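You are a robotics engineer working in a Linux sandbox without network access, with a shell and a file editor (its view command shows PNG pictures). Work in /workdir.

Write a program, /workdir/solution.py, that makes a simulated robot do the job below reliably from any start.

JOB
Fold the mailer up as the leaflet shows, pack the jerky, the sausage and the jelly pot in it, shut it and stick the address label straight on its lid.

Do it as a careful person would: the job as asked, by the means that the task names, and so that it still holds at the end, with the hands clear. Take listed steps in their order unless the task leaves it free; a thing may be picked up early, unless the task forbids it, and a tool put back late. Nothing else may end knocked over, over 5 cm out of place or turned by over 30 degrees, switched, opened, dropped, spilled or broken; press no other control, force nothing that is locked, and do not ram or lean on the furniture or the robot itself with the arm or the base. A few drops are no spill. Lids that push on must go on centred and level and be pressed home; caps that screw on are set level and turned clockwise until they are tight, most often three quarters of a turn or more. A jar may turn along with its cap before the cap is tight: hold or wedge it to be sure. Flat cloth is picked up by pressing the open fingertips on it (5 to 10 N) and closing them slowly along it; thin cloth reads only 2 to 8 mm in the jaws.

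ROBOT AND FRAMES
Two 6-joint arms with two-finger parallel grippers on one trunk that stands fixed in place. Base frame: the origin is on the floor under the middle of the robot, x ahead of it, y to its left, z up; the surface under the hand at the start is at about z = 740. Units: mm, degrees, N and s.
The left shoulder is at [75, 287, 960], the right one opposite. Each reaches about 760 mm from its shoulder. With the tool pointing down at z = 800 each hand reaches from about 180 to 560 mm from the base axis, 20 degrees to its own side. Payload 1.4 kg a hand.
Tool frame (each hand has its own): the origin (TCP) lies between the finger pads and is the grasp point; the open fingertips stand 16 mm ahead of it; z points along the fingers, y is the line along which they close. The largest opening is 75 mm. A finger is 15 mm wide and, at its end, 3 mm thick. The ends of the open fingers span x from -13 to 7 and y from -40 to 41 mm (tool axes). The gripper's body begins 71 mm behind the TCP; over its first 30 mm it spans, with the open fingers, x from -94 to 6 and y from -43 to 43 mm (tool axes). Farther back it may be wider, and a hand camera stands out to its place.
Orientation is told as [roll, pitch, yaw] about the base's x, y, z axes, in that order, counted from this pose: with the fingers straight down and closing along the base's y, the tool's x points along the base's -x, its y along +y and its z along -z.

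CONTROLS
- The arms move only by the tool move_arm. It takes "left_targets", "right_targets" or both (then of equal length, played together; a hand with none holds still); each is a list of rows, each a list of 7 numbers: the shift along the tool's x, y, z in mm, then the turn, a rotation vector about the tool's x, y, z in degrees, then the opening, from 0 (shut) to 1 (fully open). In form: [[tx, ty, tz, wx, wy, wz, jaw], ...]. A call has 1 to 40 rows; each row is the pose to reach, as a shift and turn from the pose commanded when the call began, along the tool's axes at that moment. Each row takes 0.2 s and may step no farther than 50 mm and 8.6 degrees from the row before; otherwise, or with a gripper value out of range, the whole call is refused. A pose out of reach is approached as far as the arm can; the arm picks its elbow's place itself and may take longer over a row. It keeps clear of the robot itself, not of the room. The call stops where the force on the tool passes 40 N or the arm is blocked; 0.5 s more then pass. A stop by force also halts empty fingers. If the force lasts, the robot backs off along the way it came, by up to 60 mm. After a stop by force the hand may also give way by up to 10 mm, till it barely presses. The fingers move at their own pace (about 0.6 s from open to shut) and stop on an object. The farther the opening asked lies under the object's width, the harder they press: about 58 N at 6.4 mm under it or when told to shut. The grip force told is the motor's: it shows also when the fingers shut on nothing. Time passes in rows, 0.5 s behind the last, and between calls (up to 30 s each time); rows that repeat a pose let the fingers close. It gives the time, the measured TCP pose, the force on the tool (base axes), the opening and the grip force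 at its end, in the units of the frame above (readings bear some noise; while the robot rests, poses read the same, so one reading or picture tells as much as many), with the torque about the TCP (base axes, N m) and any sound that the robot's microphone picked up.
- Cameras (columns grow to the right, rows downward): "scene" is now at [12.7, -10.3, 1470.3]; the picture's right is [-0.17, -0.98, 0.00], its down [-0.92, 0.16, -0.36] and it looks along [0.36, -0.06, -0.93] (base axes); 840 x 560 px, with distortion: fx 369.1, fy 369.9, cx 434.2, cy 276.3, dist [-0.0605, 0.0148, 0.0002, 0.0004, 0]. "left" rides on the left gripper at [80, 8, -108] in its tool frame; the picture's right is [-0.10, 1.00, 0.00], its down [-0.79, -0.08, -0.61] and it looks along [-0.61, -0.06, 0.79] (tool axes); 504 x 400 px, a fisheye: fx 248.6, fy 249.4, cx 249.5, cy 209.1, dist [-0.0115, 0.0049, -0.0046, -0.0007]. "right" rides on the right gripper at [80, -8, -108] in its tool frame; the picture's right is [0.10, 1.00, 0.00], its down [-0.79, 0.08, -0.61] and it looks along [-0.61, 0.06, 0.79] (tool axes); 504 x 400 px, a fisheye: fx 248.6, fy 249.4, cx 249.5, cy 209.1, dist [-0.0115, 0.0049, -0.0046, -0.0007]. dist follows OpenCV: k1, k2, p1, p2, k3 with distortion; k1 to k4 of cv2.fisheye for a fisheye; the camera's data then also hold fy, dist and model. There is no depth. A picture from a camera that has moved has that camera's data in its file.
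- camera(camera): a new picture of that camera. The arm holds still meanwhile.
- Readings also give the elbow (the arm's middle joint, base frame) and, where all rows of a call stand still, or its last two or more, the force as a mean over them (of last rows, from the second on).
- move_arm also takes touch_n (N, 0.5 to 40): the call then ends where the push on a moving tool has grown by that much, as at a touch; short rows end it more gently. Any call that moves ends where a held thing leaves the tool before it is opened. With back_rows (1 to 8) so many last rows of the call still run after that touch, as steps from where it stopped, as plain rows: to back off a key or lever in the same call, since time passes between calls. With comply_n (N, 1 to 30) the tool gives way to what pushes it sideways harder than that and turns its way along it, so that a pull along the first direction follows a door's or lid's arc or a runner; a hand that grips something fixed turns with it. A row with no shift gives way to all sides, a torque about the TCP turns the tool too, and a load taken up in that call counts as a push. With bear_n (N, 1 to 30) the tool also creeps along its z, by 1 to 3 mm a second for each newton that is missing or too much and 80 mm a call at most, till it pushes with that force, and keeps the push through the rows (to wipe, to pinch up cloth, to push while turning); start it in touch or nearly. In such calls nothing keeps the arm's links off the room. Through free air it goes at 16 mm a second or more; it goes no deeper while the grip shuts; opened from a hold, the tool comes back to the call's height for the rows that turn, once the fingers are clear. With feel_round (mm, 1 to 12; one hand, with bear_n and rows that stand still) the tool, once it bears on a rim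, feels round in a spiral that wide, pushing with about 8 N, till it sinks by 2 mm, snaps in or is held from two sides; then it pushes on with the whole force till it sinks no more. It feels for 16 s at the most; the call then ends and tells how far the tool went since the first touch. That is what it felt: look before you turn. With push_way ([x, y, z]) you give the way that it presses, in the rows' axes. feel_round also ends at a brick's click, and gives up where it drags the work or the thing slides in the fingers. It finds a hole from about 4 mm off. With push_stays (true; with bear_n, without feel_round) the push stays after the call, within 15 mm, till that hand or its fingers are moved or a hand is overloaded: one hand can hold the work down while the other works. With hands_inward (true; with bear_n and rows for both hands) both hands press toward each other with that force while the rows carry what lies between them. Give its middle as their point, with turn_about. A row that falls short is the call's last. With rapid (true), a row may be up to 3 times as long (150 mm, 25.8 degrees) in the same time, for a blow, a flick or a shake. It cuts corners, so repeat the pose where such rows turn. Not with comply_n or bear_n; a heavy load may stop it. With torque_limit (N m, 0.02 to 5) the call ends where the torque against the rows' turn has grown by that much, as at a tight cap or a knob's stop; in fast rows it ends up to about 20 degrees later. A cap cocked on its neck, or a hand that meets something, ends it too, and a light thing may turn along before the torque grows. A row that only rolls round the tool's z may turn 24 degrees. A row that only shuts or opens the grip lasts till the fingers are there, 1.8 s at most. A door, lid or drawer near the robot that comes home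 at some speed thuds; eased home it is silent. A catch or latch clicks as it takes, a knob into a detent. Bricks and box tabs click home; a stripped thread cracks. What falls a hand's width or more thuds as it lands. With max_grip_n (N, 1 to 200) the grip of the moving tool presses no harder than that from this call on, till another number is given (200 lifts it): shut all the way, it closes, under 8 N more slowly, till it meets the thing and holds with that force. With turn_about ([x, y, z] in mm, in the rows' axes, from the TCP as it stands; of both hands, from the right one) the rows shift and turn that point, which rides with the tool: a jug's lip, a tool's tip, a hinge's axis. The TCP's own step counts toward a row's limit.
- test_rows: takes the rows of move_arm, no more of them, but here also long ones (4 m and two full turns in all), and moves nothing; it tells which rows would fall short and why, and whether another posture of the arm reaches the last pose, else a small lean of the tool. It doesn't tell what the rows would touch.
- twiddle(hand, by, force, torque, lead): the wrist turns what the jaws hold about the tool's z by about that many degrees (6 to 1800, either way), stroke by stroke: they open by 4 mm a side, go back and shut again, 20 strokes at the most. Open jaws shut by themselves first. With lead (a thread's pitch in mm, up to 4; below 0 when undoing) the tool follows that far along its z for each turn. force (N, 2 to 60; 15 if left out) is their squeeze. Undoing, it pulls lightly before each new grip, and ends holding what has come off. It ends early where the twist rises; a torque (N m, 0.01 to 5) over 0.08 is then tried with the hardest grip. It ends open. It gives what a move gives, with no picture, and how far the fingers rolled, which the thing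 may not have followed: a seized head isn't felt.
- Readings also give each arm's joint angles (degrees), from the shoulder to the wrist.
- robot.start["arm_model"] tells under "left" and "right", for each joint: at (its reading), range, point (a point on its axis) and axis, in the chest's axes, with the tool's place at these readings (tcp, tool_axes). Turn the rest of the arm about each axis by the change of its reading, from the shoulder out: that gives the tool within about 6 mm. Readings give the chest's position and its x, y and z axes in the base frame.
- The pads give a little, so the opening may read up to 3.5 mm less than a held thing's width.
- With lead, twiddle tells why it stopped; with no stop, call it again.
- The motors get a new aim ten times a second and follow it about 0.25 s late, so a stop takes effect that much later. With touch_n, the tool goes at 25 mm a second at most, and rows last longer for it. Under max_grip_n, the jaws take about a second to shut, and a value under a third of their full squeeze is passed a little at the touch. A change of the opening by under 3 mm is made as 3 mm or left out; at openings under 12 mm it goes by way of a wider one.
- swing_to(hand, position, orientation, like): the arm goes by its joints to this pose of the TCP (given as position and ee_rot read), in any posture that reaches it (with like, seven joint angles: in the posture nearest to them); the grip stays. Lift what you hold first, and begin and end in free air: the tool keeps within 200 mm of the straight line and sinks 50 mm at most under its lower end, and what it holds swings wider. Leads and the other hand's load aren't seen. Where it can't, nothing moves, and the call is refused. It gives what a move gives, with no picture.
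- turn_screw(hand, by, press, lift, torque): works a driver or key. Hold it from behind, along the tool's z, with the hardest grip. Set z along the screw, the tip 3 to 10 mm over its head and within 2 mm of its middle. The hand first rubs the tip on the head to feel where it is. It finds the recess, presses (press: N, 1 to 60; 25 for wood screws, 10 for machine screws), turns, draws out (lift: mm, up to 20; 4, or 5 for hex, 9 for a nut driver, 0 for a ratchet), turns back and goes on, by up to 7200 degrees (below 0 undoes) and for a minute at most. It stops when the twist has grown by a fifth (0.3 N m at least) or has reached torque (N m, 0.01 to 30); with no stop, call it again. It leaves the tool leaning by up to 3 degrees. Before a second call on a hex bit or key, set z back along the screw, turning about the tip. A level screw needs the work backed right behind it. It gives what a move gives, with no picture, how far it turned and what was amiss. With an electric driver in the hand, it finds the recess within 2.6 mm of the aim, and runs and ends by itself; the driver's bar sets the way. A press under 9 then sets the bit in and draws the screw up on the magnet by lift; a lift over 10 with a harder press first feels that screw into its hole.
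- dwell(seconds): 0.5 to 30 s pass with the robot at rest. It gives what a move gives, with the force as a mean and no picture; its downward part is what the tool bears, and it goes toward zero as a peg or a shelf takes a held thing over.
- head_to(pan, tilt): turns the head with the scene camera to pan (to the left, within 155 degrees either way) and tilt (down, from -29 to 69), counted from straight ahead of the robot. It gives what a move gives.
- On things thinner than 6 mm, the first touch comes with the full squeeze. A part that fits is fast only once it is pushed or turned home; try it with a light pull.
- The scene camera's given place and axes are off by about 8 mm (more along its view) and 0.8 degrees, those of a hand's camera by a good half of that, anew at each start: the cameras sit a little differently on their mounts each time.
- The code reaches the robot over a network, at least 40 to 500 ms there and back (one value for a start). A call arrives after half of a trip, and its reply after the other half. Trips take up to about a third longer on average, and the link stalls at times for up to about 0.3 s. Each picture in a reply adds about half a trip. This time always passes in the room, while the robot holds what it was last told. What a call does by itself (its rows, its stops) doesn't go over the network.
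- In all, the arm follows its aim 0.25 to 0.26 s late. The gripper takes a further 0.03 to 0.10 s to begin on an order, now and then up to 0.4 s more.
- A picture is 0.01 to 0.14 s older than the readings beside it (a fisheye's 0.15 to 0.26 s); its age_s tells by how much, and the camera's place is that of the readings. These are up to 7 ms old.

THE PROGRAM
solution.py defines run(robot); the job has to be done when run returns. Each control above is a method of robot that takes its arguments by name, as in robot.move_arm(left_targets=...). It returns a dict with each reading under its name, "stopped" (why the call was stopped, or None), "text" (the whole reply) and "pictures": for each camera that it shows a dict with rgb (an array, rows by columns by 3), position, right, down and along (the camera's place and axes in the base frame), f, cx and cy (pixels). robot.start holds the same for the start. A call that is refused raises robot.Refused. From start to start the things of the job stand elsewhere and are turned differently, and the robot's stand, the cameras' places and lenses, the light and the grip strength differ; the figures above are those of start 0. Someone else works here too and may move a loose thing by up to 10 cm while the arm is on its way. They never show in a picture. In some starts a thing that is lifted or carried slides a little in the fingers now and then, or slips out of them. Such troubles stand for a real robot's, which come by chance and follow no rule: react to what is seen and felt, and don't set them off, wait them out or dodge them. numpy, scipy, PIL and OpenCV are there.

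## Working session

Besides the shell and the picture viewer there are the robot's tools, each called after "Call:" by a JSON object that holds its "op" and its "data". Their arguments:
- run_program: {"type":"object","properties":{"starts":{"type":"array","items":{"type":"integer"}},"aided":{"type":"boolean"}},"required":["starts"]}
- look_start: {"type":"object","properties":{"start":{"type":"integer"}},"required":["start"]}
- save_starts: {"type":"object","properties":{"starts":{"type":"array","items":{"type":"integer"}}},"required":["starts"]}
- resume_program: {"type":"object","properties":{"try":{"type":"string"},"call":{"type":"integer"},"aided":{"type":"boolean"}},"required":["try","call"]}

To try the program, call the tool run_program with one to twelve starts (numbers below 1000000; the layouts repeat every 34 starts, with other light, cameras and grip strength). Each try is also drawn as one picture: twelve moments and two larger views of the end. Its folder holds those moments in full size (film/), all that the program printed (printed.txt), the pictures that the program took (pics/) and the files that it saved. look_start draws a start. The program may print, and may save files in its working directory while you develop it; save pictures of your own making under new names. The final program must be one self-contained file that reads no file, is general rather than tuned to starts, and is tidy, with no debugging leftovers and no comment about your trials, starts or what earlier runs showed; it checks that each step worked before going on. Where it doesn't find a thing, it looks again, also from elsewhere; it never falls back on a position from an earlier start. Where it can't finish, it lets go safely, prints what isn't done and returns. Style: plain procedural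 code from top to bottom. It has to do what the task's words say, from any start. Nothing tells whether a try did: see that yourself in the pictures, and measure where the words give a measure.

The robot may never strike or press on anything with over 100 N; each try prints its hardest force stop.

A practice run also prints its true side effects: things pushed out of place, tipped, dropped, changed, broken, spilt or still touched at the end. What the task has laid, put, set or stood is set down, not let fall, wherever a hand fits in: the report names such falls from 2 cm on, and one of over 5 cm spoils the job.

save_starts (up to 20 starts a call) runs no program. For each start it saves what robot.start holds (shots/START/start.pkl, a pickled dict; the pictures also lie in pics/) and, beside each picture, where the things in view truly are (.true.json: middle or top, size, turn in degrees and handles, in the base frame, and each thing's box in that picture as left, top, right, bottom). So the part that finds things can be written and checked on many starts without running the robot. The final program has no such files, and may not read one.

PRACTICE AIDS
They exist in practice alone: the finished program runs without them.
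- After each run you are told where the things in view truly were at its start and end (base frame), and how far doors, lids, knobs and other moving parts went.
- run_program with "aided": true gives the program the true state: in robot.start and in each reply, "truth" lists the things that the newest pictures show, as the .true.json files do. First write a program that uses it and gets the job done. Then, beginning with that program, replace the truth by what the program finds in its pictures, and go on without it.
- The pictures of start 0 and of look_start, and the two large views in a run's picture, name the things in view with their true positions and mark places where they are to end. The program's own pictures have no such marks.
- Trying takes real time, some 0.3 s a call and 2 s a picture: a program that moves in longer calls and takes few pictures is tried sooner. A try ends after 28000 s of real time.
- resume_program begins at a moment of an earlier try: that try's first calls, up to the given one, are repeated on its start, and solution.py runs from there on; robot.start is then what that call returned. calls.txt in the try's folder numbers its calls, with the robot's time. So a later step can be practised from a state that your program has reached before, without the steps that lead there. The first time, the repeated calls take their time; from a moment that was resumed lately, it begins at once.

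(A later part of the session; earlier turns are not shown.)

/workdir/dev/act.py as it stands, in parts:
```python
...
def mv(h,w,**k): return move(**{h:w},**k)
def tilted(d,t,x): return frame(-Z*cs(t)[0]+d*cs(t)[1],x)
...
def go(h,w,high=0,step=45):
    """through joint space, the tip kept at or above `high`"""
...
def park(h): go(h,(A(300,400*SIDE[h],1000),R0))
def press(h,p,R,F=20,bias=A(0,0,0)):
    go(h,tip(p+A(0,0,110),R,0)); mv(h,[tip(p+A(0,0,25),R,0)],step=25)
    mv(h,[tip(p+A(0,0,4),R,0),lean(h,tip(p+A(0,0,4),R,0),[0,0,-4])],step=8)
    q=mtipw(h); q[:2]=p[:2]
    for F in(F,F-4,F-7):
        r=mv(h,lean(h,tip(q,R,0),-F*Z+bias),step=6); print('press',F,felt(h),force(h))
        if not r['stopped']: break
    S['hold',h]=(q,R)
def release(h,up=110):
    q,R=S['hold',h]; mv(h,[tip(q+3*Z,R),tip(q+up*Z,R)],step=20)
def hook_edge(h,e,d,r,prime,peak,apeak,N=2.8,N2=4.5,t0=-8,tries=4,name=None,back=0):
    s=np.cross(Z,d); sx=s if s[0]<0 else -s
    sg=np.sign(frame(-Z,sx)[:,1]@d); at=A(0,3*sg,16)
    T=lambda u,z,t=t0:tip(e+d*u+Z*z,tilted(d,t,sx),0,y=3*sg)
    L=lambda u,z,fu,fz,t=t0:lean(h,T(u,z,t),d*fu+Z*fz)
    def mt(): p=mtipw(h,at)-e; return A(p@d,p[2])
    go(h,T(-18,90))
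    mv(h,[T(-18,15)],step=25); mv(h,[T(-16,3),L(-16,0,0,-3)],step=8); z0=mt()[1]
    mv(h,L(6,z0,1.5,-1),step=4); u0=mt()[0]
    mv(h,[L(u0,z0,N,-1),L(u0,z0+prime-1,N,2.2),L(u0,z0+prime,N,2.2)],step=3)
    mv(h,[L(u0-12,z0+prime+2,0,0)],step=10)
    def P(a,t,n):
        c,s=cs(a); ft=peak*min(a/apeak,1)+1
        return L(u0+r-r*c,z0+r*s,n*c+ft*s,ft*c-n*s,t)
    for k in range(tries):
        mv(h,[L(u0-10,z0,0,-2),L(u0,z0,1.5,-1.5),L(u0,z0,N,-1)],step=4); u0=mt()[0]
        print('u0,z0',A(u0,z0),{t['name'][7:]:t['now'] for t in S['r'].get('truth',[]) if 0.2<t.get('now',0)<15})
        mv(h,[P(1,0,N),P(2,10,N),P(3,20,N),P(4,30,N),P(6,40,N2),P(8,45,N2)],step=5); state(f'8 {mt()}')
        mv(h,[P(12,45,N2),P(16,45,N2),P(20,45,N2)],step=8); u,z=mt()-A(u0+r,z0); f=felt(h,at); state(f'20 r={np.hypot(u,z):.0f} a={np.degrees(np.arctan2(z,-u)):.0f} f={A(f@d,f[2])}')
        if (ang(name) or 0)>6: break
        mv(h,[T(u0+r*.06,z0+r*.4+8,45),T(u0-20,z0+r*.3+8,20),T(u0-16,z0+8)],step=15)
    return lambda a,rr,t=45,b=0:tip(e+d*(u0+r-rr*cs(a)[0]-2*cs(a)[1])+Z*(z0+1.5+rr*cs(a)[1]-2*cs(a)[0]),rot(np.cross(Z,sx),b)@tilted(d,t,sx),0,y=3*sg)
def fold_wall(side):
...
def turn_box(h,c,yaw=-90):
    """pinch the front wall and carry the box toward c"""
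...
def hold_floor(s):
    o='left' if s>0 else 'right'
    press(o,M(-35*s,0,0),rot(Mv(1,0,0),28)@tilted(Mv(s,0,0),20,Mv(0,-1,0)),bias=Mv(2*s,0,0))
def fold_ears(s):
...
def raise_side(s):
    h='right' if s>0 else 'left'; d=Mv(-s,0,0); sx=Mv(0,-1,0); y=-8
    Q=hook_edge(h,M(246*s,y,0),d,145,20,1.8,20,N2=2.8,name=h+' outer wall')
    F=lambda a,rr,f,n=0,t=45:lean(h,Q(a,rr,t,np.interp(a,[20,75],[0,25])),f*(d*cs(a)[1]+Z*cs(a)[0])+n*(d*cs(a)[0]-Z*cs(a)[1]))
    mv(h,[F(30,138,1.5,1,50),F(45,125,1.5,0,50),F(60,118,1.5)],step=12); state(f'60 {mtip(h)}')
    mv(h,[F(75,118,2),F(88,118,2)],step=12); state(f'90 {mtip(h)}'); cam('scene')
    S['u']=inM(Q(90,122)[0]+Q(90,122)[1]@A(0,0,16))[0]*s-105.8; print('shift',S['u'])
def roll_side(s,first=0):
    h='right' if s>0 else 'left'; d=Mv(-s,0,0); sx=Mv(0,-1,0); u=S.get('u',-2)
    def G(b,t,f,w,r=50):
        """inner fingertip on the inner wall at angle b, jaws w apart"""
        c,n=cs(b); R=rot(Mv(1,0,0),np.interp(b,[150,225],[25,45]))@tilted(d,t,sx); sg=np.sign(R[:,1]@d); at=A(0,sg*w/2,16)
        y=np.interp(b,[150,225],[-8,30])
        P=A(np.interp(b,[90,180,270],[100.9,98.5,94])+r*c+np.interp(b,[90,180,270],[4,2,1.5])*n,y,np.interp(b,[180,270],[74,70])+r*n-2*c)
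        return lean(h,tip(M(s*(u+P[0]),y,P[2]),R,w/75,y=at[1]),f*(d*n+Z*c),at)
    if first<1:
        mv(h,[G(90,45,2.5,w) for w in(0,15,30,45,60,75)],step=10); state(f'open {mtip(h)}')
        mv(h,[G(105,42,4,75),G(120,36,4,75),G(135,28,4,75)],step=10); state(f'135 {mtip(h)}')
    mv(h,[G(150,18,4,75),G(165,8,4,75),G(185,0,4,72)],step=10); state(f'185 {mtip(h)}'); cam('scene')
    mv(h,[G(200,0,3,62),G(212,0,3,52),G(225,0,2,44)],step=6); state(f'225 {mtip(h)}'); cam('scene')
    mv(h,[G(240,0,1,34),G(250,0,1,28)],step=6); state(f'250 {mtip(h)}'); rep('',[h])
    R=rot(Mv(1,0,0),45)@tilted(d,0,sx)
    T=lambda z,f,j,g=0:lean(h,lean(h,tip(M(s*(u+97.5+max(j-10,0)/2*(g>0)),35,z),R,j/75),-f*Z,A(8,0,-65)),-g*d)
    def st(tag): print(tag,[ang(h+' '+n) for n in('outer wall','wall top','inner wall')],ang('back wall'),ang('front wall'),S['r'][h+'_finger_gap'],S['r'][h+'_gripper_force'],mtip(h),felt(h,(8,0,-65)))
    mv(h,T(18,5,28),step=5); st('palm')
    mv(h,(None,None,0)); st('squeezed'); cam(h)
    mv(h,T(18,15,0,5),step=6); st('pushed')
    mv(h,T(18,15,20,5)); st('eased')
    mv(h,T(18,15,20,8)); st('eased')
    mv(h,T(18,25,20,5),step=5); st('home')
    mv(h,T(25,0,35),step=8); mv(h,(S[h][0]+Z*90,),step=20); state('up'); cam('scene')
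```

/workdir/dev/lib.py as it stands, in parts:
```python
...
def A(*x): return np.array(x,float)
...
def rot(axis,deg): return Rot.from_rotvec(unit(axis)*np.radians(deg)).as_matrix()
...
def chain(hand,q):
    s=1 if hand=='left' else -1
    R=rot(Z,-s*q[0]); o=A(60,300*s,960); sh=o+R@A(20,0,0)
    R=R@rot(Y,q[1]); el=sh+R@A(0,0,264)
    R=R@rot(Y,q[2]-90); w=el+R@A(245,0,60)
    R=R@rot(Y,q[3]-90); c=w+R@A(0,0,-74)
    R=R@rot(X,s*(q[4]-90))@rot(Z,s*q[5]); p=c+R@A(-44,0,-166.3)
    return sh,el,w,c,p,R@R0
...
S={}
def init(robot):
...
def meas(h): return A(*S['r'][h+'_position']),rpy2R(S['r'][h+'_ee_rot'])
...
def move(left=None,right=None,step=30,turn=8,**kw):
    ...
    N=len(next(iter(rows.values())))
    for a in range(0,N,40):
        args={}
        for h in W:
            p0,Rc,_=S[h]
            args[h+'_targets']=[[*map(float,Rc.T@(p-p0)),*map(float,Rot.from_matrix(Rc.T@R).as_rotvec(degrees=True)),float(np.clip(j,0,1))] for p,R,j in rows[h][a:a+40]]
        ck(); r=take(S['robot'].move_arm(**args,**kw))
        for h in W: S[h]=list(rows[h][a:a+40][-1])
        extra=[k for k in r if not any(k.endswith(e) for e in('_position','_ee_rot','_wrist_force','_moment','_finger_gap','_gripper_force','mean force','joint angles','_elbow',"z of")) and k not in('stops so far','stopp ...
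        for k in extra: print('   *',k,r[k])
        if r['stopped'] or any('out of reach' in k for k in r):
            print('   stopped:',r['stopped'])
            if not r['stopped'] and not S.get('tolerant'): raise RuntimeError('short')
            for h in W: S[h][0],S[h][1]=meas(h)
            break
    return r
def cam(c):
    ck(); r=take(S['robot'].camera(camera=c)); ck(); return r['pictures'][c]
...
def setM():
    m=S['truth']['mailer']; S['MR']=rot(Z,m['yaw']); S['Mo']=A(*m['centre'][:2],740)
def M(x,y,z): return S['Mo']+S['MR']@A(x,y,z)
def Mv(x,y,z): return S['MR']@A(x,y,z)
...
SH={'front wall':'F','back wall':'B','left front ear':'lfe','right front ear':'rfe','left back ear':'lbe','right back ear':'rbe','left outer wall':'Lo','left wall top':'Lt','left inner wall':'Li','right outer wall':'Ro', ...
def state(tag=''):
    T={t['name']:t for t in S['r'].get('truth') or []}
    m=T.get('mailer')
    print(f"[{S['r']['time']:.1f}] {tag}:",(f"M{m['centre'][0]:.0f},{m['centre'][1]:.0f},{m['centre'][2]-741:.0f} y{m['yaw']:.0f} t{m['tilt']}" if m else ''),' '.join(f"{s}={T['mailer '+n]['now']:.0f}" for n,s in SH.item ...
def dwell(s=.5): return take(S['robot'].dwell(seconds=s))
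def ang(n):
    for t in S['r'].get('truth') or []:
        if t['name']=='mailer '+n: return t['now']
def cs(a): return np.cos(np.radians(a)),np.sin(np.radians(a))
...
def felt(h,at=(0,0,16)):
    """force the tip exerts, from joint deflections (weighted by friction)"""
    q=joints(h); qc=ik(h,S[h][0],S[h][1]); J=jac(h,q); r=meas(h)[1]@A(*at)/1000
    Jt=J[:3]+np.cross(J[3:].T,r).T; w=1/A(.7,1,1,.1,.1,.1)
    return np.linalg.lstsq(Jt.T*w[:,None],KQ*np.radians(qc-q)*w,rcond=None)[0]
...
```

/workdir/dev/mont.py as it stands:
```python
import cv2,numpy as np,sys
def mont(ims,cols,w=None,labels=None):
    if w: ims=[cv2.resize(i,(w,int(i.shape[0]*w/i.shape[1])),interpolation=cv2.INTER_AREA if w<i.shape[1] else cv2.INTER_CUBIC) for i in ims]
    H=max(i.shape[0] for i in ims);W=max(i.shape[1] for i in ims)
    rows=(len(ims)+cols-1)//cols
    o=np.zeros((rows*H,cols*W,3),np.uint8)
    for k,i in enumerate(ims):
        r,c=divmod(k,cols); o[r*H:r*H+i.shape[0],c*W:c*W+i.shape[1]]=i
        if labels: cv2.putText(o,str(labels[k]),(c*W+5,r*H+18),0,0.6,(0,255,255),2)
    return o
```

Call:
{"op": "resume_program", "data": {"try": "runs/045_start4", "call": 111, "aided": true}}

```text
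start 4: the program ran to its end; ended at 329 s after 15 calls; force stops 0; side effects: none; picture: runs/053_start4/film.png
truly, at the start (base frame, mm): mailer middle [367.0, 103.0, 741.0], turned -165.0 degrees; jerky middle [301.0, 339.0, 750.0], turned 35.0 degrees; mailer inside top [368.0, 99.0, 743.0], turned -165.0 degrees; sausage middle [457.0, 437.0, 758.0], turned 39.0 degrees; jelly pot middle [333.0, 439.0, 759.0], turned 72.0 degrees; address label middle [386.0, -324.0, 815.0], turned -109.0 degrees; label feeder middle [425.0, -337.0, 777.0], turned -109.0 degrees; mailer front wall middle [343.0, 195.0, 741.0], turned to 0.0 degrees (shut 90.0, open 0.0); mailer left front ear middle [465.0, 226.0, 741.0], turned to -0.0 degrees (shut 90.0, open 0.0); mailer right front ear middle [223.0, 163.0, 741.0], turned to -0.0 degrees (shut 90.0, open 0.0); mailer tuck flap middle [438.0, -169.0, 741.0], turned to -0.0 degrees (shut 90.0, open 0.0); mailer right lid wing middle [304.0, -111.0, 741.0], turned to 0.0 degrees (shut 90.0, open 0.0); mailer left outer wall middle [499.0, 137.0, 741.0], turned to 0.0 degrees (shut 90.0, open 0.0); mailer right outer wall middle [236.0, 69.0, 741.0], turned to -0.0 degrees (shut 90.0, open 0.0); mailer left wall top middle [535.0, 146.0, 741.0], turned to 0.0 degrees (shut 90.0, open 0.0); mailer right wall top middle [200.0, 59.0, 741.0], turned to -0.0 degrees (shut 90.0, open 0.0)
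truly, at the end (base frame, mm): mailer middle [383.0, 104.0, 741.0], turned -89.0 degrees; jerky middle [266.0, 336.0, 750.0], turned 38.0 degrees; mailer inside top [387.0, 104.0, 743.0], turned -89.0 degrees; sausage middle [457.0, 437.0, 758.0], turned 39.0 degrees; jelly pot middle [333.0, 439.0, 759.0], turned 72.0 degrees; address label middle [387.0, -324.0, 815.0], turned -109.0 degrees; mailer right wall top middle [386.0, 7.0, 811.0], turned to 90.0 degrees (shut 90.0, open 0.0); mailer front wall middle [321.0, 103.0, 776.0], turned to 87.7 degrees (shut 90.0, open 0.0); mailer right lid wing middle [467.0, -6.0, 870.0], turned to 29.9 degrees (shut 90.0, open 0.0); mailer right outer wall middle [386.0, 3.0, 776.0], turned to 89.6 degrees (shut 90.0, open 0.0); mailer right inner wall middle [386.0, 11.0, 777.0], turned to 89.4 degrees (shut 90.0, open 0.0); mailer back wall middle [446.0, 106.0, 776.0], turned to 87.4 degrees (shut 90.0, open 0.0); mailer right front ear middle [350.0, 6.0, 776.0], turned to 89.5 degrees (shut 90.0, open 0.0); mailer left outer wall middle [380.0, 240.0, 741.0], turned to -0.0 degrees (shut 90.0, open 0.0); mailer left front ear middle [311.0, 227.0, 774.0], turned to -13.3 degrees (shut 90.0, open 0.0); mailer left back ear middle [450.0, 230.0, 774.0], turned to -14.7 degrees (shut 90.0, open 0.0)
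truly, parts that move: mailer front wall turns from 90 (shut) to 0 (open) degrees: 0 at the start, 0 to 88 on the way, 87.7 at the end; mailer left front ear turns from 90 (shut) to 0 (open) degrees: -0 at the start, -13.3 to -0 on the way, -13.3 at the end; mailer right front ear turns from 90 (shut) to 0 (open) degrees: -0 at the start, -0 to 91.6 on the way, 89.5 at the end; mailer tuck flap turns from 90 (shut) to 0 (open) degrees: -0 at the start, -0 to -0 on the way, -0 at the end; mailer right lid wing turns from 90 (shut) to 0 (open) degrees: 0 at the start, 0 to 29.9 on the way, 29.9 at the end; mailer left outer wall turns from 90 (shut) to 0 (open) degrees: 0 at the start, 0 to 0 on the way, -0 at the end; mailer right outer wall turns from 90 (shut) to 0 (open) degrees: -0 at the start, -0 to 90.4 on the way, 89.6 at the end; mailer left wall top turns from 90 (shut) to 0 (open) degrees: 0 at the start, 0 to 0 on the way, 0 at the end
checkpoint 309.7_1269_1219.pkl 309.7_1269_1219.pkl
[311.6] 185 [90.4 -5.2 61.6]: M383,104,0 y-89 t0 F=88 B=83 lfe=-13 rfe=92 lbe=-15 Ro=90 Rt=78 Ri=28 rw=30
[314.0] 225 [87.4 25.1 43. ]: M383,104,0 y-89 t0 F=88 B=83 lfe=-13 rfe=92 lbe=-15 Ro=89 Rt=84 Ri=49 rw=30
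[315.2] 250 [94.3 32.8 29.8]: M383,105,0 y-89 t0 F=88 B=84 lfe=-13 rfe=92 lbe=-15 Ro=90 Rt=90 Ri=70 rw=30
[315.2]  r: p[406.   11.4 781. ] e[4.7 2.8 9.2] F[-1.4  0.8  4.1] g25.7/1.0  
palm [89.0, 89.4, 72.4] 84.3 87.9 28.1 0.6 [94.4 32.2 17.7] [ 0.7 -0.2 -5.8]
squeezed [90.0, 71.0, 109.1] 83.7 87.4 8.2 51.2 [101.   32.   18.9] [ 2.   1.2 -7.1]
pushed [90.0, 71.3, 108.8] 83.7 87.4 8.6 50.8 [106.1  31.7  17. ] [  1.7  -5.5 -16.9]
   * heard click, click
eased [89.5, 84.0, 95.3] 83.8 87.4 19.8 0.1 [105.6  31.2  15.1] [  0.7  -6.2 -15.6]
eased [89.5, 84.3, 95.0] 84.0 87.5 19.5 0.1 [108.7  31.7  15.4] [  0.3  -9.8 -15.8]
   * stopped in row 7 (right hand) the arm was blocked (hand on something outside); the commanded pose is now the measured one
   stopped: stopped in row 7 (right hand): the arm was blocked (hand on something outside); the commanded pose is now the measured one
home [89.6, 90.0, 89.4] 87.3 87.7 20.5 0.1 [96.5 37.9 21.7] [ 0.1 -0.   0.1]
[329.0] up: M383,104,0 y-89 t0 F=88 B=87 lfe=-13 rfe=90 lbe=-15 Ro=90 Rt=90 Ri=89 rw=30
```

```bash
cd /workdir
python3 - <<'E'
s=open('/workdir/dev/act.py').read()
s=s.replace("""    mv(h,T(18,15,20,8)); st('eased')
    mv(h,T(18,25,20,5),step=5); st('home')""","""    mv(h,T(18,20,20,4),step=8); st('home')""")
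s=s.replace("press(o,M(-35*s,0,0),rot(Mv(1,0,0),28)@tilted(Mv(s,0,0),20,Mv(0,-1,0)),bias=Mv(2*s,0,0))","press(o,M(-45*s,-15,0),rot(Mv(1,0,0),15)@tilted(Mv(s,0,0),8,Mv(0,-1,0)),bias=Mv(1*s,0,0))")
open('/workdir/dev/act.py','w').write(s)
E
cat > solution.py <<'E'
import sys; sys.path.insert(0,'/workdir/dev')
from act import *
def run(robot):
    init(robot); S['tolerant']=1
    release('left'); park('left'); cam('scene'); setM()
    turn_box('right',(385,-30)); park('right'); cam('scene'); setM(); state()
    hold_floor(-1); cam('scene'); setM(); fold_ears(-1); cam('scene'); setM(); raise_side(-1); roll_side(-1)
    release('right'); park('left'); park('right'); cam('scene'); state()
E
tail -1 runs/053_start4/calls.txt
```

```text
126 329.1 s camera
```

Call:
{"op": "resume_program", "data": {"try": "runs/053_start4", "call": 126, "aided": true}}

```text
start 4: the program ran to its end; ended at 511 s after 79 calls; force stops 1, the hardest at 40 N; side effects: none; picture: runs/054_start4/film.png
truly, at the start (base frame, mm): mailer middle [367.0, 103.0, 741.0], turned -165.0 degrees; jerky middle [301.0, 339.0, 750.0], turned 35.0 degrees; mailer inside top [368.0, 99.0, 743.0], turned -165.0 degrees; sausage middle [457.0, 437.0, 758.0], turned 39.0 degrees; jelly pot middle [333.0, 439.0, 759.0], turned 72.0 degrees; address label middle [386.0, -324.0, 815.0], turned -109.0 degrees; label feeder middle [425.0, -337.0, 777.0], turned -109.0 degrees; mailer front wall middle [343.0, 195.0, 741.0], turned to 0.0 degrees (shut 90.0, open 0.0); mailer left front ear middle [465.0, 226.0, 741.0], turned to -0.0 degrees (shut 90.0, open 0.0); mailer right front ear middle [223.0, 163.0, 741.0], turned to -0.0 degrees (shut 90.0, open 0.0); mailer tuck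 flap middle [438.0, -169.0, 741.0], turned to -0.0 degrees (shut 90.0, open 0.0); mailer right lid wing middle [304.0, -111.0, 741.0], turned to 0.0 degrees (shut 90.0, open 0.0); mailer left outer wall middle [499.0, 137.0, 741.0], turned to 0.0 degrees (shut 90.0, open 0.0); mailer right outer wall middle [236.0, 69.0, 741.0], turned to -0.0 degrees (shut 90.0, open 0.0); mailer left wall top middle [535.0, 146.0, 741.0], turned to 0.0 degrees (shut 90.0, open 0.0); mailer right wall top middle [200.0, 59.0, 741.0], turned to -0.0 degrees (shut 90.0, open 0.0)
truly, at the end (base frame, mm): mailer middle [386.0, -41.0, 741.0], turned -97.0 degrees; jerky middle [254.0, 335.0, 750.0], turned 39.0 degrees; mailer inside top [390.0, -41.0, 743.0], turned -97.0 degrees; sausage middle [457.0, 437.0, 758.0], turned 39.0 degrees; jelly pot middle [333.0, 439.0, 759.0], turned 72.0 degrees; address label middle [387.0, -324.0, 815.0], turned -109.0 degrees; label feeder middle [426.0, -338.0, 777.0], turned -109.0 degrees; mailer right lid wing middle [454.0, -163.0, 868.0], turned to 22.8 degrees (shut 90.0, open 0.0); mailer right wall top middle [375.0, -138.0, 811.0], turned to 89.7 degrees (shut 90.0, open 0.0); mailer right outer wall middle [374.0, -141.0, 776.0], turned to 89.6 degrees (shut 90.0, open 0.0); mailer right inner wall middle [375.0, -134.0, 777.0], turned to 89.7 degrees (shut 90.0, open 0.0); mailer left inner wall middle [411.0, 168.0, 742.0], turned to -0.0 degrees (shut 90.0, open 0.0); mailer left front ear middle [333.0, 91.0, 774.0], turned to -13.2 degrees (shut 90.0, open 0.0); mailer left wall top middle [407.0, 131.0, 742.0], turned to 0.0 degrees (shut 90.0, open 0.0); mailer left lid wing middle [478.0, 61.0, 870.0], turned to 29.6 degrees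 (shut 90.0, open 0.0); mailer left outer wall middle [402.0, 94.0, 742.0], turned to 0.0 degrees (shut 90.0, open 0.0)
truly, parts that move: mailer front wall turns from 90 (shut) to 0 (open) degrees: 0 at the start, 0 to 90.5 on the way, 88 at the end; mailer left front ear turns from 90 (shut) to 0 (open) degrees: -0 at the start, -13.3 to -0 on the way, -13.2 at the end; mailer right front ear turns from 90 (shut) to 0 (open) degrees: -0 at the start, -0 to 91.6 on the way, 89.5 at the end; mailer tuck flap turns from 90 (shut) to 0 (open) degrees: -0 at the start, -1.3 to -0 on the way, -1.2 at the end; mailer right lid wing turns from 90 (shut) to 0 (open) degrees: 0 at the start, 0 to 29.9 on the way, 22.8 at the end; mailer left outer wall turns from 90 (shut) to 0 (open) degrees: 0 at the start, 0 to 0.2 on the way, 0 at the end; mailer right outer wall turns from 90 (shut) to 0 (open) degrees: -0 at the start, -0 to 90.4 on the way, 89.6 at the end; mailer left wall top turns from 90 (shut) to 0 (open) degrees: 0 at the start, 0 to 0.1 on the way, 0 at the end
g, up to 36 N 
   * hardest press of base, trunk or arm so far 36 N
   * stopped in row 15 (left hand) the force on the tool passed its limit at 40 N (the readings are from after the stop) (hand on the other arm); the commanded pose is now the measured one
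   stopped: stopped in row 15 (left hand): the force on the tool passed its limit at 40 N (the readings are from after the stop) (hand on the other arm); the commanded pose is now the measured one
palm [None, None, None] 90.4 90.5 27.7 0.7 [ 40.3  40.5 228.1] [-0.1 -0.1 -0. ]
   * hardest press of base, trunk or arm so far 36 N
squeezed [None, None, None] 90.4 90.5 0.0 39.5 [ 37.   41.7 222.7] [-1.4  0.   1.8]
   * hardest press of base, trunk or arm so far 36 N
   * left hand out of reach, approached as far as the arm can row 9 (row 9: the arm would meet the other arm; short by 6.0 mm and 1.0 degrees)
   * hardest press of base, trunk or arm so far 36 N
   stopped: None
pushed [0.1, 0.0, None] 90.4 86.9 0.0 39.4 [-46.1  -8.1   9.7] [0.  0.  0.1]
   * left hand out of reach, approached as far as the arm can row 1 (row 1: the arm would meet the other arm; short by 20.0 mm and 2.0 degrees)
   * hardest press of base, trunk or arm so far 36 N
   stopped: None
eased [0.1, 0.0, None] 90.4 87.4 5.6 0.1 [-49.2  -7.1  10.8] [ 0.2 -0.1 -0.2]
   * left hand out of reach, approached as far as the arm can row 1 (row 1: the arm would meet the other arm; short by 8.0 mm and 1.0 degrees)
   * hardest press of base, trunk or arm so far 36 N
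   stopped: None
home [0.1, 0.0, None] 90.4 87.8 18.8 0.1 [-54.6  -6.9  12.7] [-0.   0.1 -0. ]
   * left hand out of reach, approached as far as the arm can row 4 (row 4: the arm would meet the other arm; short by 8.0 mm and 2.0 degrees)
   * hardest press of base, trunk or arm so far 36 N
   stopped: None
   * left hand out of reach, approached as far as the arm can row 5 (row 5: the arm would meet the other arm; short by 14.0 mm and 0.0 degrees)
   * hardest press of base, trunk or arm so far 36 N
   stopped: None
[502.6] up: M383,-46,0 y-95 t0 F=88 B=90 lfe=-13 rfe=90 lbe=-15 Ro=90 Rt=90 Ri=90
   * right hand out of reach, approached as far as the arm can row 7 (row 7: the arm would meet the other arm; short by 5.0 mm and 0.0 degrees)
   * hardest press of base, trunk or arm so far 36 N
   stopped: None
   * hardest press of base, trunk or arm so far 36 N
   * hardest press of base, trunk or arm so far 36 N
[510.8] : M386,-41,0 y-97 t0 lfe=-13 rfe=90 Ro=90 Rt=90 Ri=90 lw=30 rw=23
```

```bash
cd /workdir && head -22 runs/054_start4/printed.txt | cut -c1-150; python3 dev/v.py -n 6 -c scene --crop 290,130,640,380
```

```text
checkpoint 329.0_1277_1252.pkl 329.1_1277_1252.pkl
turn -1.0 13
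[345.5] pinched r: p[313.4  56.9 784.3] e[ -7.2 -11.   -9.7] F[0.1 0.3 0. ] g2.3/31.0  
[345.5] : M371,105,1 y-89 t1 F=90 B=88 lfe=-13 rfe=90 Ro=90 Rt=90 Ri=89 lid=-26 rw=30
[348.6] turned: M370,-30,3 y-89 t2 F=90 B=88 lfe=-13 rfe=90 Ro=90 Rt=90 Ri=89 lid=-26 rw=30
[354.0] : M370,-30,0 y-89 t0 lfe=-13 rfe=90 Ro=90 Rt=90 Ri=89 rw=30
press 20 [  0.7   2.6 -23.1] [-0.4 -0.3 23. ]
[368.2] ear0: M370,-30,0 y-89 t0 F=90 B=88 rfe=90 lbe=-15 Ro=90 Rt=90 Ri=89 lid=-26
[370.1] ear20 [-107.4  105.4   99.4]: M370,-30,0 y-89 t0 F=90 B=90 rfe=90 lbe=-15 Ro=90 Rt=90 Ri=89 lid=-23 lw=4
[371.5] ear70 [-96.1 101.8 108.8]: M374,-32,0 y-92 t0 F=90 B=91 rfe=90 lbe=-15 Ro=90 Rt=90 Ri=89 lid=-20 lw=23
[373.5] ear150 [-59.4 130.  118.5]: M383,-39,0 y-98 t0 F=90 B=89 rfe=90 lbe=-15 Ro=90 Rt=90 Ri=89 lid=-32 lw=65
[385.8] ear rest: M383,-39,0 y-98 t0 F=90 B=91 rfe=90 lbe=-15 Ro=90 Rt=90 Ri=90 lid=-24 lw=37 rw=30
[391.0] ear0: M383,-39,0 y-98 t0 F=90 B=91 lfe=-13 rfe=90 Ro=90 Rt=90 Ri=90
[393.1] ear20 [-107.7   31.3   85.8]: M383,-39,0 y-98 t0 F=90 lfe=-13 rfe=90 lbe=-15 Ro=90 Rt=90 Ri=90 lw=37
[394.5] ear70 [-86.6  37.4  88.5]: M383,-39,0 y-98 t0 F=90 B=91 lfe=-13 rfe=90 lbe=-15 Ro=90 Rt=90 Ri=90 lw=37
[396.5] ear150 [-46.3   8.   78.6]: M383,-39,0 y-98 t0 F=90 B=91 lfe=-13 rfe=90 lbe=-15 Ro=90 Rt=90 Ri=90 lw=37
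[408.8] ear rest: M383,-39,0 y-98 t0 F=90 B=91 lfe=-13 rfe=90 Ro=90 Rt=90 Ri=90 lid=-24 lw=37 rw=30
u0,z0 [48.7 58.4] {}
[432.0] 8 [ 69.5 155.4]: M383,-39,0 y-98 t0 F=90 B=91 rfe=90 lbe=-15 Ro=90 Rt=90 Ri=90 lid=-24 lw=37 rw=30
[433.9] 20 r=172 a=46 f=[  5.7 -12.8]: M383,-39,0 y-98 t0 F=90 B=91 rfe=90 lbe=-15 Ro=90 Rt=90 Ri=90 lid=-24 lw=37 rw=30
u0,z0 [72.5 58.4] {}
[442.8] 8 [ 93.5 159.7]: M383,-39,0 y-98 t0 F=90 B=91 rfe=90 lbe=-15 Ro=90 Rt=90 Ri=90 lid=-24 lw=37 rw=30
/workdir/runs/054_start4 160s 163s 172s 177s 196s 223s 227s 229s 240s 244s
```

View /workdir/dev/a.png

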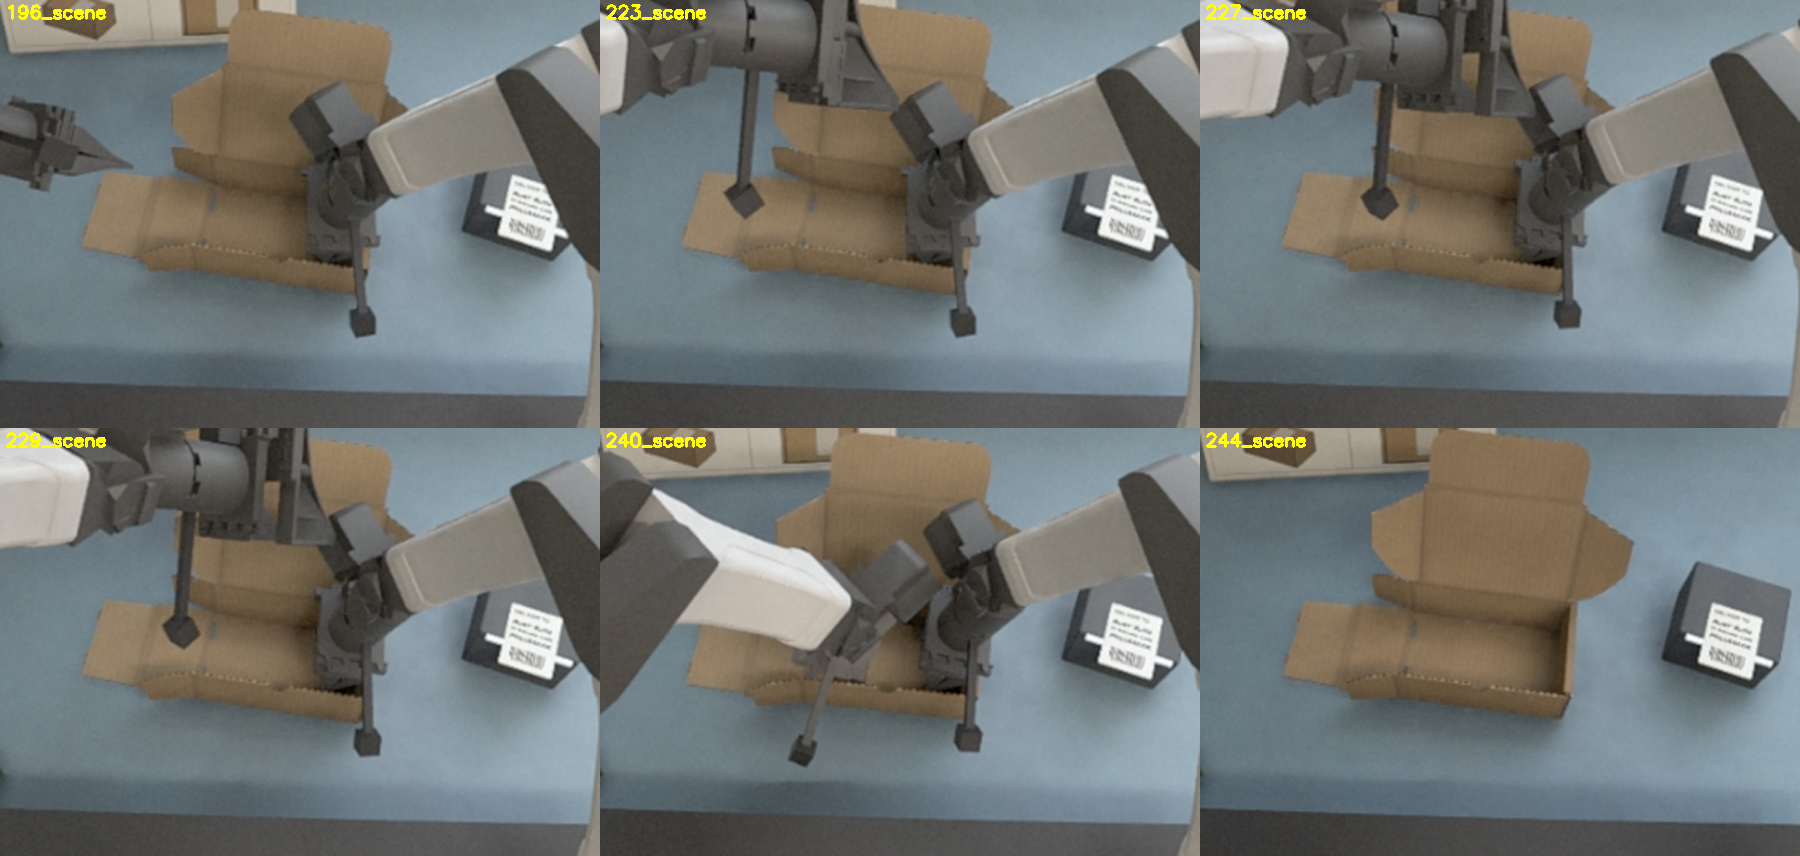

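```bash
cd /workdir
python3 - <<'E'
s=open('/workdir/dev/lib.py').read()
s=s.replace("            for h in W: S[h][0],S[h][1]=meas(h)\n            break","            for h in(('left','right') if r['stopped'] else W): S[h][0],S[h][1]=meas(h)\n            break")
s=s.replace("k not in('stops so far',","k not in('stops so far','hardest press of base, trunk or arm so far',")
open('/workdir/dev/lib.py','w').write(s)
E
sed -i "s/    release('left'); park('left'); cam('scene'); setM()/    S['left'][:2]=meas('left'); release('left'); park('left'); rep(); cam('scene'); setM()/" solution.py
```

```text
(no output)
```

Call:
{"op": "resume_program", "data": {"try": "runs/053_start4", "call": 126, "aided": true}}

```text
start 4: the program ran to its end; ended at 499 s after 78 calls; force stops 0; side effects: none; picture: runs/055_start4/film.png
truly, at the start (base frame, mm): mailer middle [367.0, 103.0, 741.0], turned -165.0 degrees; jerky middle [301.0, 339.0, 750.0], turned 35.0 degrees; mailer inside top [368.0, 99.0, 743.0], turned -165.0 degrees; sausage middle [457.0, 437.0, 758.0], turned 39.0 degrees; jelly pot middle [333.0, 439.0, 759.0], turned 72.0 degrees; address label middle [386.0, -324.0, 815.0], turned -109.0 degrees; label feeder middle [425.0, -337.0, 777.0], turned -109.0 degrees; mailer front wall middle [343.0, 195.0, 741.0], turned to 0.0 degrees (shut 90.0, open 0.0); mailer left front ear middle [465.0, 226.0, 741.0], turned to -0.0 degrees (shut 90.0, open 0.0); mailer right front ear middle [223.0, 163.0, 741.0], turned to -0.0 degrees (shut 90.0, open 0.0); mailer tuck flap middle [438.0, -169.0, 741.0], turned to -0.0 degrees (shut 90.0, open 0.0); mailer right lid wing middle [304.0, -111.0, 741.0], turned to 0.0 degrees (shut 90.0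, open 0.0); mailer left outer wall middle [499.0, 137.0, 741.0], turned to 0.0 degrees (shut 90.0, open 0.0); mailer right outer wall middle [236.0, 69.0, 741.0], turned to -0.0 degrees (shut 90.0, open 0.0); mailer left wall top middle [535.0, 146.0, 741.0], turned to 0.0 degrees (shut 90.0, open 0.0); mailer right wall top middle [200.0, 59.0, 741.0], turned to -0.0 degrees (shut 90.0, open 0.0)
truly, at the end (base frame, mm): mailer middle [371.0, -27.0, 741.0], turned -89.0 degrees; jerky middle [252.0, 334.0, 750.0], turned 39.0 degrees; mailer inside top [375.0, -27.0, 743.0], turned -89.0 degrees; sausage middle [457.0, 437.0, 758.0], turned 39.0 degrees; jelly pot middle [333.0, 439.0, 759.0], turned 72.0 degrees; address label middle [387.0, -324.0, 815.0], turned -109.0 degrees; label feeder middle [426.0, -338.0, 777.0], turned -109.0 degrees; mailer right lid wing middle [453.0, -137.0, 870.0], turned to 29.7 degrees (shut 90.0, open 0.0); mailer left inner wall middle [366.0, 184.0, 743.0], turned to 1.0 degrees (shut 90.0, open 0.0); mailer right wall top middle [373.0, -124.0, 811.0], turned to 89.8 degrees (shut 90.0, open 0.0); mailer left wall top middle [367.0, 147.0, 742.0], turned to 0.9 degrees (shut 90.0, open 0.0); mailer left lid wing middle [459.0, 91.0, 864.0], turned to -0.0 degrees (shut 90.0, open 0.0); mailer right outer wall middle [373.0, -128.0, 776.0], turned to 89.6 degrees (shut 90.0, open 0.0); mailer right inner wall middle [373.0, -120.0, 777.0], turned to 89.6 degrees (shut 90.0, open 0.0); mailer left front ear middle [334.0, 78.0, 774.0], turned to 73.5 degrees (shut 90.0, open 0.0); mailer left outer wall middle [368.0, 109.0, 742.0], turned to 0.2 degrees (shut 90.0, open 0.0)
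truly, parts that move: mailer front wall turns from 90 (shut) to 0 (open) degrees: 0 at the start, 0 to 91.1 on the way, 91.1 at the end; mailer left front ear turns from 90 (shut) to 0 (open) degrees: -0 at the start, -13.3 to 153.6 on the way, 73.5 at the end; mailer right front ear turns from 90 (shut) to 0 (open) degrees: -0 at the start, -0 to 89.6 on the way, 89.6 at the end; mailer tuck flap turns from 90 (shut) to 0 (open) degrees: -0 at the start, -1.3 to -0 on the way, -1.3 at the end; mailer right lid wing turns from 90 (shut) to 0 (open) degrees: 0 at the start, 0 to 29.9 on the way, 29.7 at the end; mailer left outer wall turns from 90 (shut) to 0 (open) degrees: 0 at the start, 0 to 0.4 on the way, 0.2 at the end; mailer right outer wall turns from 90 (shut) to 0 (open) degrees: -0 at the start, -0 to 89.6 on the way, 89.6 at the end; mailer left wall top turns from 90 (shut) to 0 (open) degrees: 0 at the start, 0 to 0.9 on the way, 0.9 at the end
Ro=90 Rt=90 Ri=90
[395.4] ear150 [-77.4 -47.3   8.2]: M370,-30,0 y-90 t0 F=91 B=88 lfe=153 rfe=90 lbe=79 Ro=90 Rt=90 Ri=90
[407.7] ear rest: M370,-30,0 y-89 t0 F=91 B=88 lfe=91 rfe=90 Ro=90 Rt=90 Ri=90
u0,z0 [-3.7 -0.9] {}
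[426.0] 8 [ 7.4 26.6]: M370,-30,0 y-89 t0 F=91 B=88 lfe=91 rfe=90 Ro=90 Rt=90 Ri=90
[427.9] 20 r=137 a=24 f=[-0.2  2. ]: M370,-30,0 y-89 t0 F=91 B=88 lfe=91 rfe=90 Ro=90 Rt=90 Ri=90
u0,z0 [-1.2 -0.9] {'left outer wall': 0.4}
[436.1] 8 [10.3 27.1]: M370,-30,0 y-89 t0 F=91 B=88 lfe=91 rfe=90 Ro=90 Rt=90 Ri=90
[437.9] 20 r=137 a=23 f=[-0.1  1.8]: M370,-30,0 y-89 t0 F=91 B=88 rfe=90 lbe=79 Ro=90 Rt=90 Ri=90
u0,z0 [-6.5 -0.9] {'left inner wall': 1.0, 'left wall top': 0.9}
[446.2] 8 [ 4.7 26.7]: M370,-30,0 y-89 t0 F=91 B=88 lfe=91 rfe=90 Ro=90 Rt=90 Ri=90
[448.0] 20 r=138 a=23 f=[0.3 1.5]: M370,-30,0 y-89 t0 F=91 B=88 lfe=91 rfe=90 Ro=90 Rt=90 Ri=90
u0,z0 [-8.4 -0.9] {'left inner wall': 1.0, 'left wall top': 0.9}
[456.1] 8 [ 2.6 26.6]: M370,-30,0 y-89 t0 F=91 B=88 lfe=91 rfe=90 Ro=90 Rt=90 Ri=90
[458.0] 20 r=138 a=24 f=[0.2 1.5]: M370,-30,0 y-89 t0 F=91 B=88 lfe=91 rfe=90 Ro=90 Rt=90 Ri=90
[463.8] 60 [-167.8  -10.7  100.8]: M370,-30,0 y-89 t0 F=91 B=88 lfe=91 rfe=90 Ro=90 Rt=90 Ri=90
[465.7] 90 [-111.9  -13.8  115. ]: M370,-30,0 y-89 t0 F=91 B=88 lfe=91 rfe=90 lbe=79 Ro=90 Rt=90 Ri=90
shift 7.764648187101116
[467.9] open [-133.    -3.3   98.7]: M370,-30,0 y-89 t0 F=91 B=88 lfe=91 rfe=90 lbe=79 Ro=90 Rt=90 Ri=90
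[469.7] 135 [-106.3  -14.1   82.5]: M370,-30,0 y-89 t0 F=91 B=88 lfe=91 rfe=90 lbe=79 Ro=90 Rt=90 Ri=90
[472.1] 185 [-109.2  -10.6   52.5]: M370,-30,0 y-89 t0 F=91 B=88 lfe=91 rfe=90 lbe=79 Ro=90 Rt=90 Ri=90
[474.7] 225 [-105.3   18.4   25.3]: M370,-30,0 y-89 t0 F=91 lfe=91 rfe=90 lbe=79 Ro=90 Rt=90 Ri=90
[476.1] 250 [-106.1   23.5   17.7]: M370,-30,0 y-89 t0 F=91 B=88 lfe=88 rfe=90 lbe=79 Ro=90 Rt=90 Ri=90
[476.1]  l: p[380.6  75.7 769.3] e[-3.6 -0.5 -3. ] F[-0.8 -0.4  2.4] g28.4/0.0  
palm [0.3, 0.9, 1.0] 88.5 91.1 28.4 1.0 [-101.5   24.1   15.4] [ 4.4 -0.1 -8.8]
squeezed [0.2, 0.9, 1.0] 88.8 90.9 2.3 51.0 [-96.6  23.6  15. ] [ 5.1  0.8 -8.4]
pushed [0.2, 0.9, 1.0] 88.8 91.0 2.3 51.3 [-100.8   18.2   10.3] [  5.7   7.8 -18.5]
eased [0.2, 0.9, 1.0] 88.8 91.1 19.8 0.0 [-106.1   19.1   10.4] [  5.1   7.7 -17.2]
home [0.2, 0.9, 1.0] 88.8 91.1 19.8 0.1 [-106.4   18.6   10. ] [  3.9   6.8 -21.5]
[490.3] up: M371,-27,0 y-89 t0 F=91 B=89 lfe=74 rfe=90 lbe=79 Ro=90 Rt=90 Ri=90
[499.2] : M371,-27,0 y-89 t0 lfe=74 rfe=90 Ro=90 Rt=90 Ri=90 rw=30
```

```bash
cd /workdir && head -20 runs/055_start4/printed.txt | cut -c1-150
```

```text
checkpoint 329.1_1277_1252.pkl 329.1_1277_1252.pkl
[334.4]  l: p[ 299.   395.9 1000. ] e[-1.  -4.1  0. ] F[-1.3 -0.9 -1.4] g0.0/38.9 r: p[402.4  -0.3 849.8] e[ -5.9 -10.2 -16.5] F[ 0.  -0.4  0. ] g35.6
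turn -1.0 13
[343.9] pinched r: p[313.4  56.1 784. ] e[ -7.2 -11.8 -10. ] F[1.2 2.2 0. ] g2.3/50.6  
[343.9] : M371,104,1 y-89 t0 F=90 B=88 lfe=-13 rfe=90 Ro=90 Rt=90 Ri=89 lid=-26 rw=30
[347.0] turned: M370,-30,3 y-89 t1 F=91 B=88 lfe=-13 rfe=90 Ro=90 Rt=90 Ri=90 lid=-26 rw=30
[353.0] : M370,-30,0 y-89 t0 lfe=-13 rfe=90 Ro=90 Rt=90 Ri=90 rw=30
press 20 [  0.7   2.7 -23.4] [-0.8 -0.9 22.4]
[366.9] ear0: M370,-30,0 y-89 t0 F=91 B=88 rfe=90 lbe=-15 Ro=90 Rt=90 Ri=90
[368.8] ear20 [-130.2   47.7   12.7]: M370,-30,0 y-89 t0 F=91 B=88 rfe=90 lbe=29 Ro=90 Rt=90 Ri=90
[370.2] ear70 [-110.2   36.5   19.4]: M370,-30,0 y-89 t0 F=91 lfe=-13 rfe=90 lbe=63 Ro=90 Rt=90 Ri=90
[372.3] ear150 [-79.1  49.6   7.3]: M370,-30,0 y-89 t0 F=91 B=88 lfe=-13 rfe=90 lbe=134 Ro=90 Rt=90 Ri=90
[384.6] ear rest: M370,-30,0 y-90 t0 F=91 B=88 rfe=90 lbe=79 Ro=90 Rt=90 Ri=90
[389.8] ear0: M370,-30,0 y-90 t0 F=91 B=88 lfe=-13 rfe=90 Ro=90 Rt=90 Ri=90
[392.0] ear20 [-134.7  -39.    17.4]: M370,-30,0 y-90 t0 F=91 lfe=28 rfe=90 lbe=79 Ro=90 Rt=90 Ri=90
[393.4] ear70 [-116.7  -29.9   14.9]: M370,-30,0 y-90 t0 F=91 lfe=60 rfe=90 lbe=79 Ro=90 Rt=90 Ri=90
[395.4] ear150 [-77.4 -47.3   8.2]: M370,-30,0 y-90 t0 F=91 B=88 lfe=153 rfe=90 lbe=79 Ro=90 Rt=90 Ri=90
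[407.7] ear rest: M370,-30,0 y-89 t0 F=91 B=88 lfe=91 rfe=90 Ro=90 Rt=90 Ri=90
u0,z0 [-3.7 -0.9] {}
[426.0] 8 [ 7.4 26.6]: M370,-30,0 y-89 t0 F=91 B=88 lfe=91 rfe=90 Ro=90 Rt=90 Ri=90
```

```bash
cd /workdir
python3 - <<'E'
s=open('/workdir/dev/act.py').read()
i=s.index("    go(h,T(-18,90))"); j=s.index("    return lambda a,rr,t=45")
s=s[:i]+'''    def engage(u):
        """creep to the edge just above the table, then settle on the table against it"""
        z=z0+1.5; mv(h,[T(u-4,z+3),T(u,z)],step=6); log=[]
        for k in range(14):
            m=mt(); log.append(m); z+=np.clip(z0+1-m[1],-1,1)
            if u-m[0]>12: break
            u+=3.5*(abs(z0+1-m[1])<.7 or u-m[0]>6)
            mv(h,L(m[0],z,(u-m[0])*.17,0))
        u=mt()[0]; mv(h,[L(u,z0,1.5,-2.5),L(u,z0,1.5,-2.5),L(u,z0,N,-1)],step=4)
        print('engage',*log[-4:],len(log),'->',mt(),{t['name'][7:]:t['now'] for t in S['r'].get('truth',[]) if 0.2<t.get('now',0)<15})
        return mt()[0]
    go(h,T(-18,90))
    mv(h,[T(-18,15)],step=25); mv(h,[T(-16,3),L(-16,0,0,-3)],step=8); z0=mt()[1]; mv(h,T(-16,z0+5))
    u0=engage(-12)
    mv(h,[L(u0,z0+prime-1,N,2.2),L(u0,z0+prime,N,2.2)],step=3); state(f'primed {mt()}')
    mv(h,[L(u0-12,z0+prime+2,0,0)],step=10)
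    def P(a,t,n):
        c,s=cs(a); ft=peak*min(a/apeak,1)+1
        return L(u0+r-r*c,z0+r*s,n*c+ft*s,ft*c-n*s,t)
    for k in range(tries):
        u0=engage(u0-10)
        mv(h,[P(1,0,N),P(2,10,N),P(3,20,N),P(4,30,N),P(6,40,N2),P(8,45,N2)],step=5); state(f'8 {mt()}')
        mv(h,[P(12,45,N2),P(16,45,N2),P(20,45,N2)],step=8); u,z=mt()-A(u0+r,z0); f=felt(h,at); state(f'20 r={np.hypot(u,z):.0f} a={np.degrees(np.arctan2(z,-u)):.0f} f={A(f@d,f[2])}'); cam(h)
        if (ang(name) or 0)>6: break
        mv(h,[T(u0+r*.06,z0+r*.4+8,45),T(u0-20,z0+r*.3+8,20),T(u0-16,z0+8)],step=15)
    else: raise RuntimeError('hook')
'''+s[j:]
s=s.replace("def state(tag=''):","def state(tag=''):")
open('/workdir/dev/act.py','w').write(s)
s=open('/workdir/dev/lib.py').read()
s=s.replace("""if 'mailer '+n in T and abs(T['mailer '+n]['now'])>1.5))""","""if 'mailer '+n in T and abs(T['mailer '+n]['now'])>1.5 and abs(T['mailer '+n]['now']-S.setdefault('last',{}).get(n,0))>.9))
    for n in SH:
        if 'mailer '+n in T and abs(T['mailer '+n]['now']-S.setdefault('last',{}).get(n,0))>.9: S['last'][n]=T['mailer '+n]['now']""")
open('/workdir/dev/lib.py','w').write(s)
E
cat > solution.py <<'E'
import sys; sys.path.insert(0,'/workdir/dev')
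from act import *
def run(robot):
    init(robot); S['tolerant']=1
    cam('scene'); setM(); raise_side(-1); roll_side(-1)
    release('right'); park('left'); park('right'); cam('scene'); state()
E
grep -n "40[5-9]\.\|41[0-2]\." runs/055_start4/calls.txt
```

```text
157:157 406.3 s move_arm
158:158 407.7 s move_arm
159:159 407.8 s camera
160:160 410.9 s move_arm
161:161 412.1 s move_arm
```

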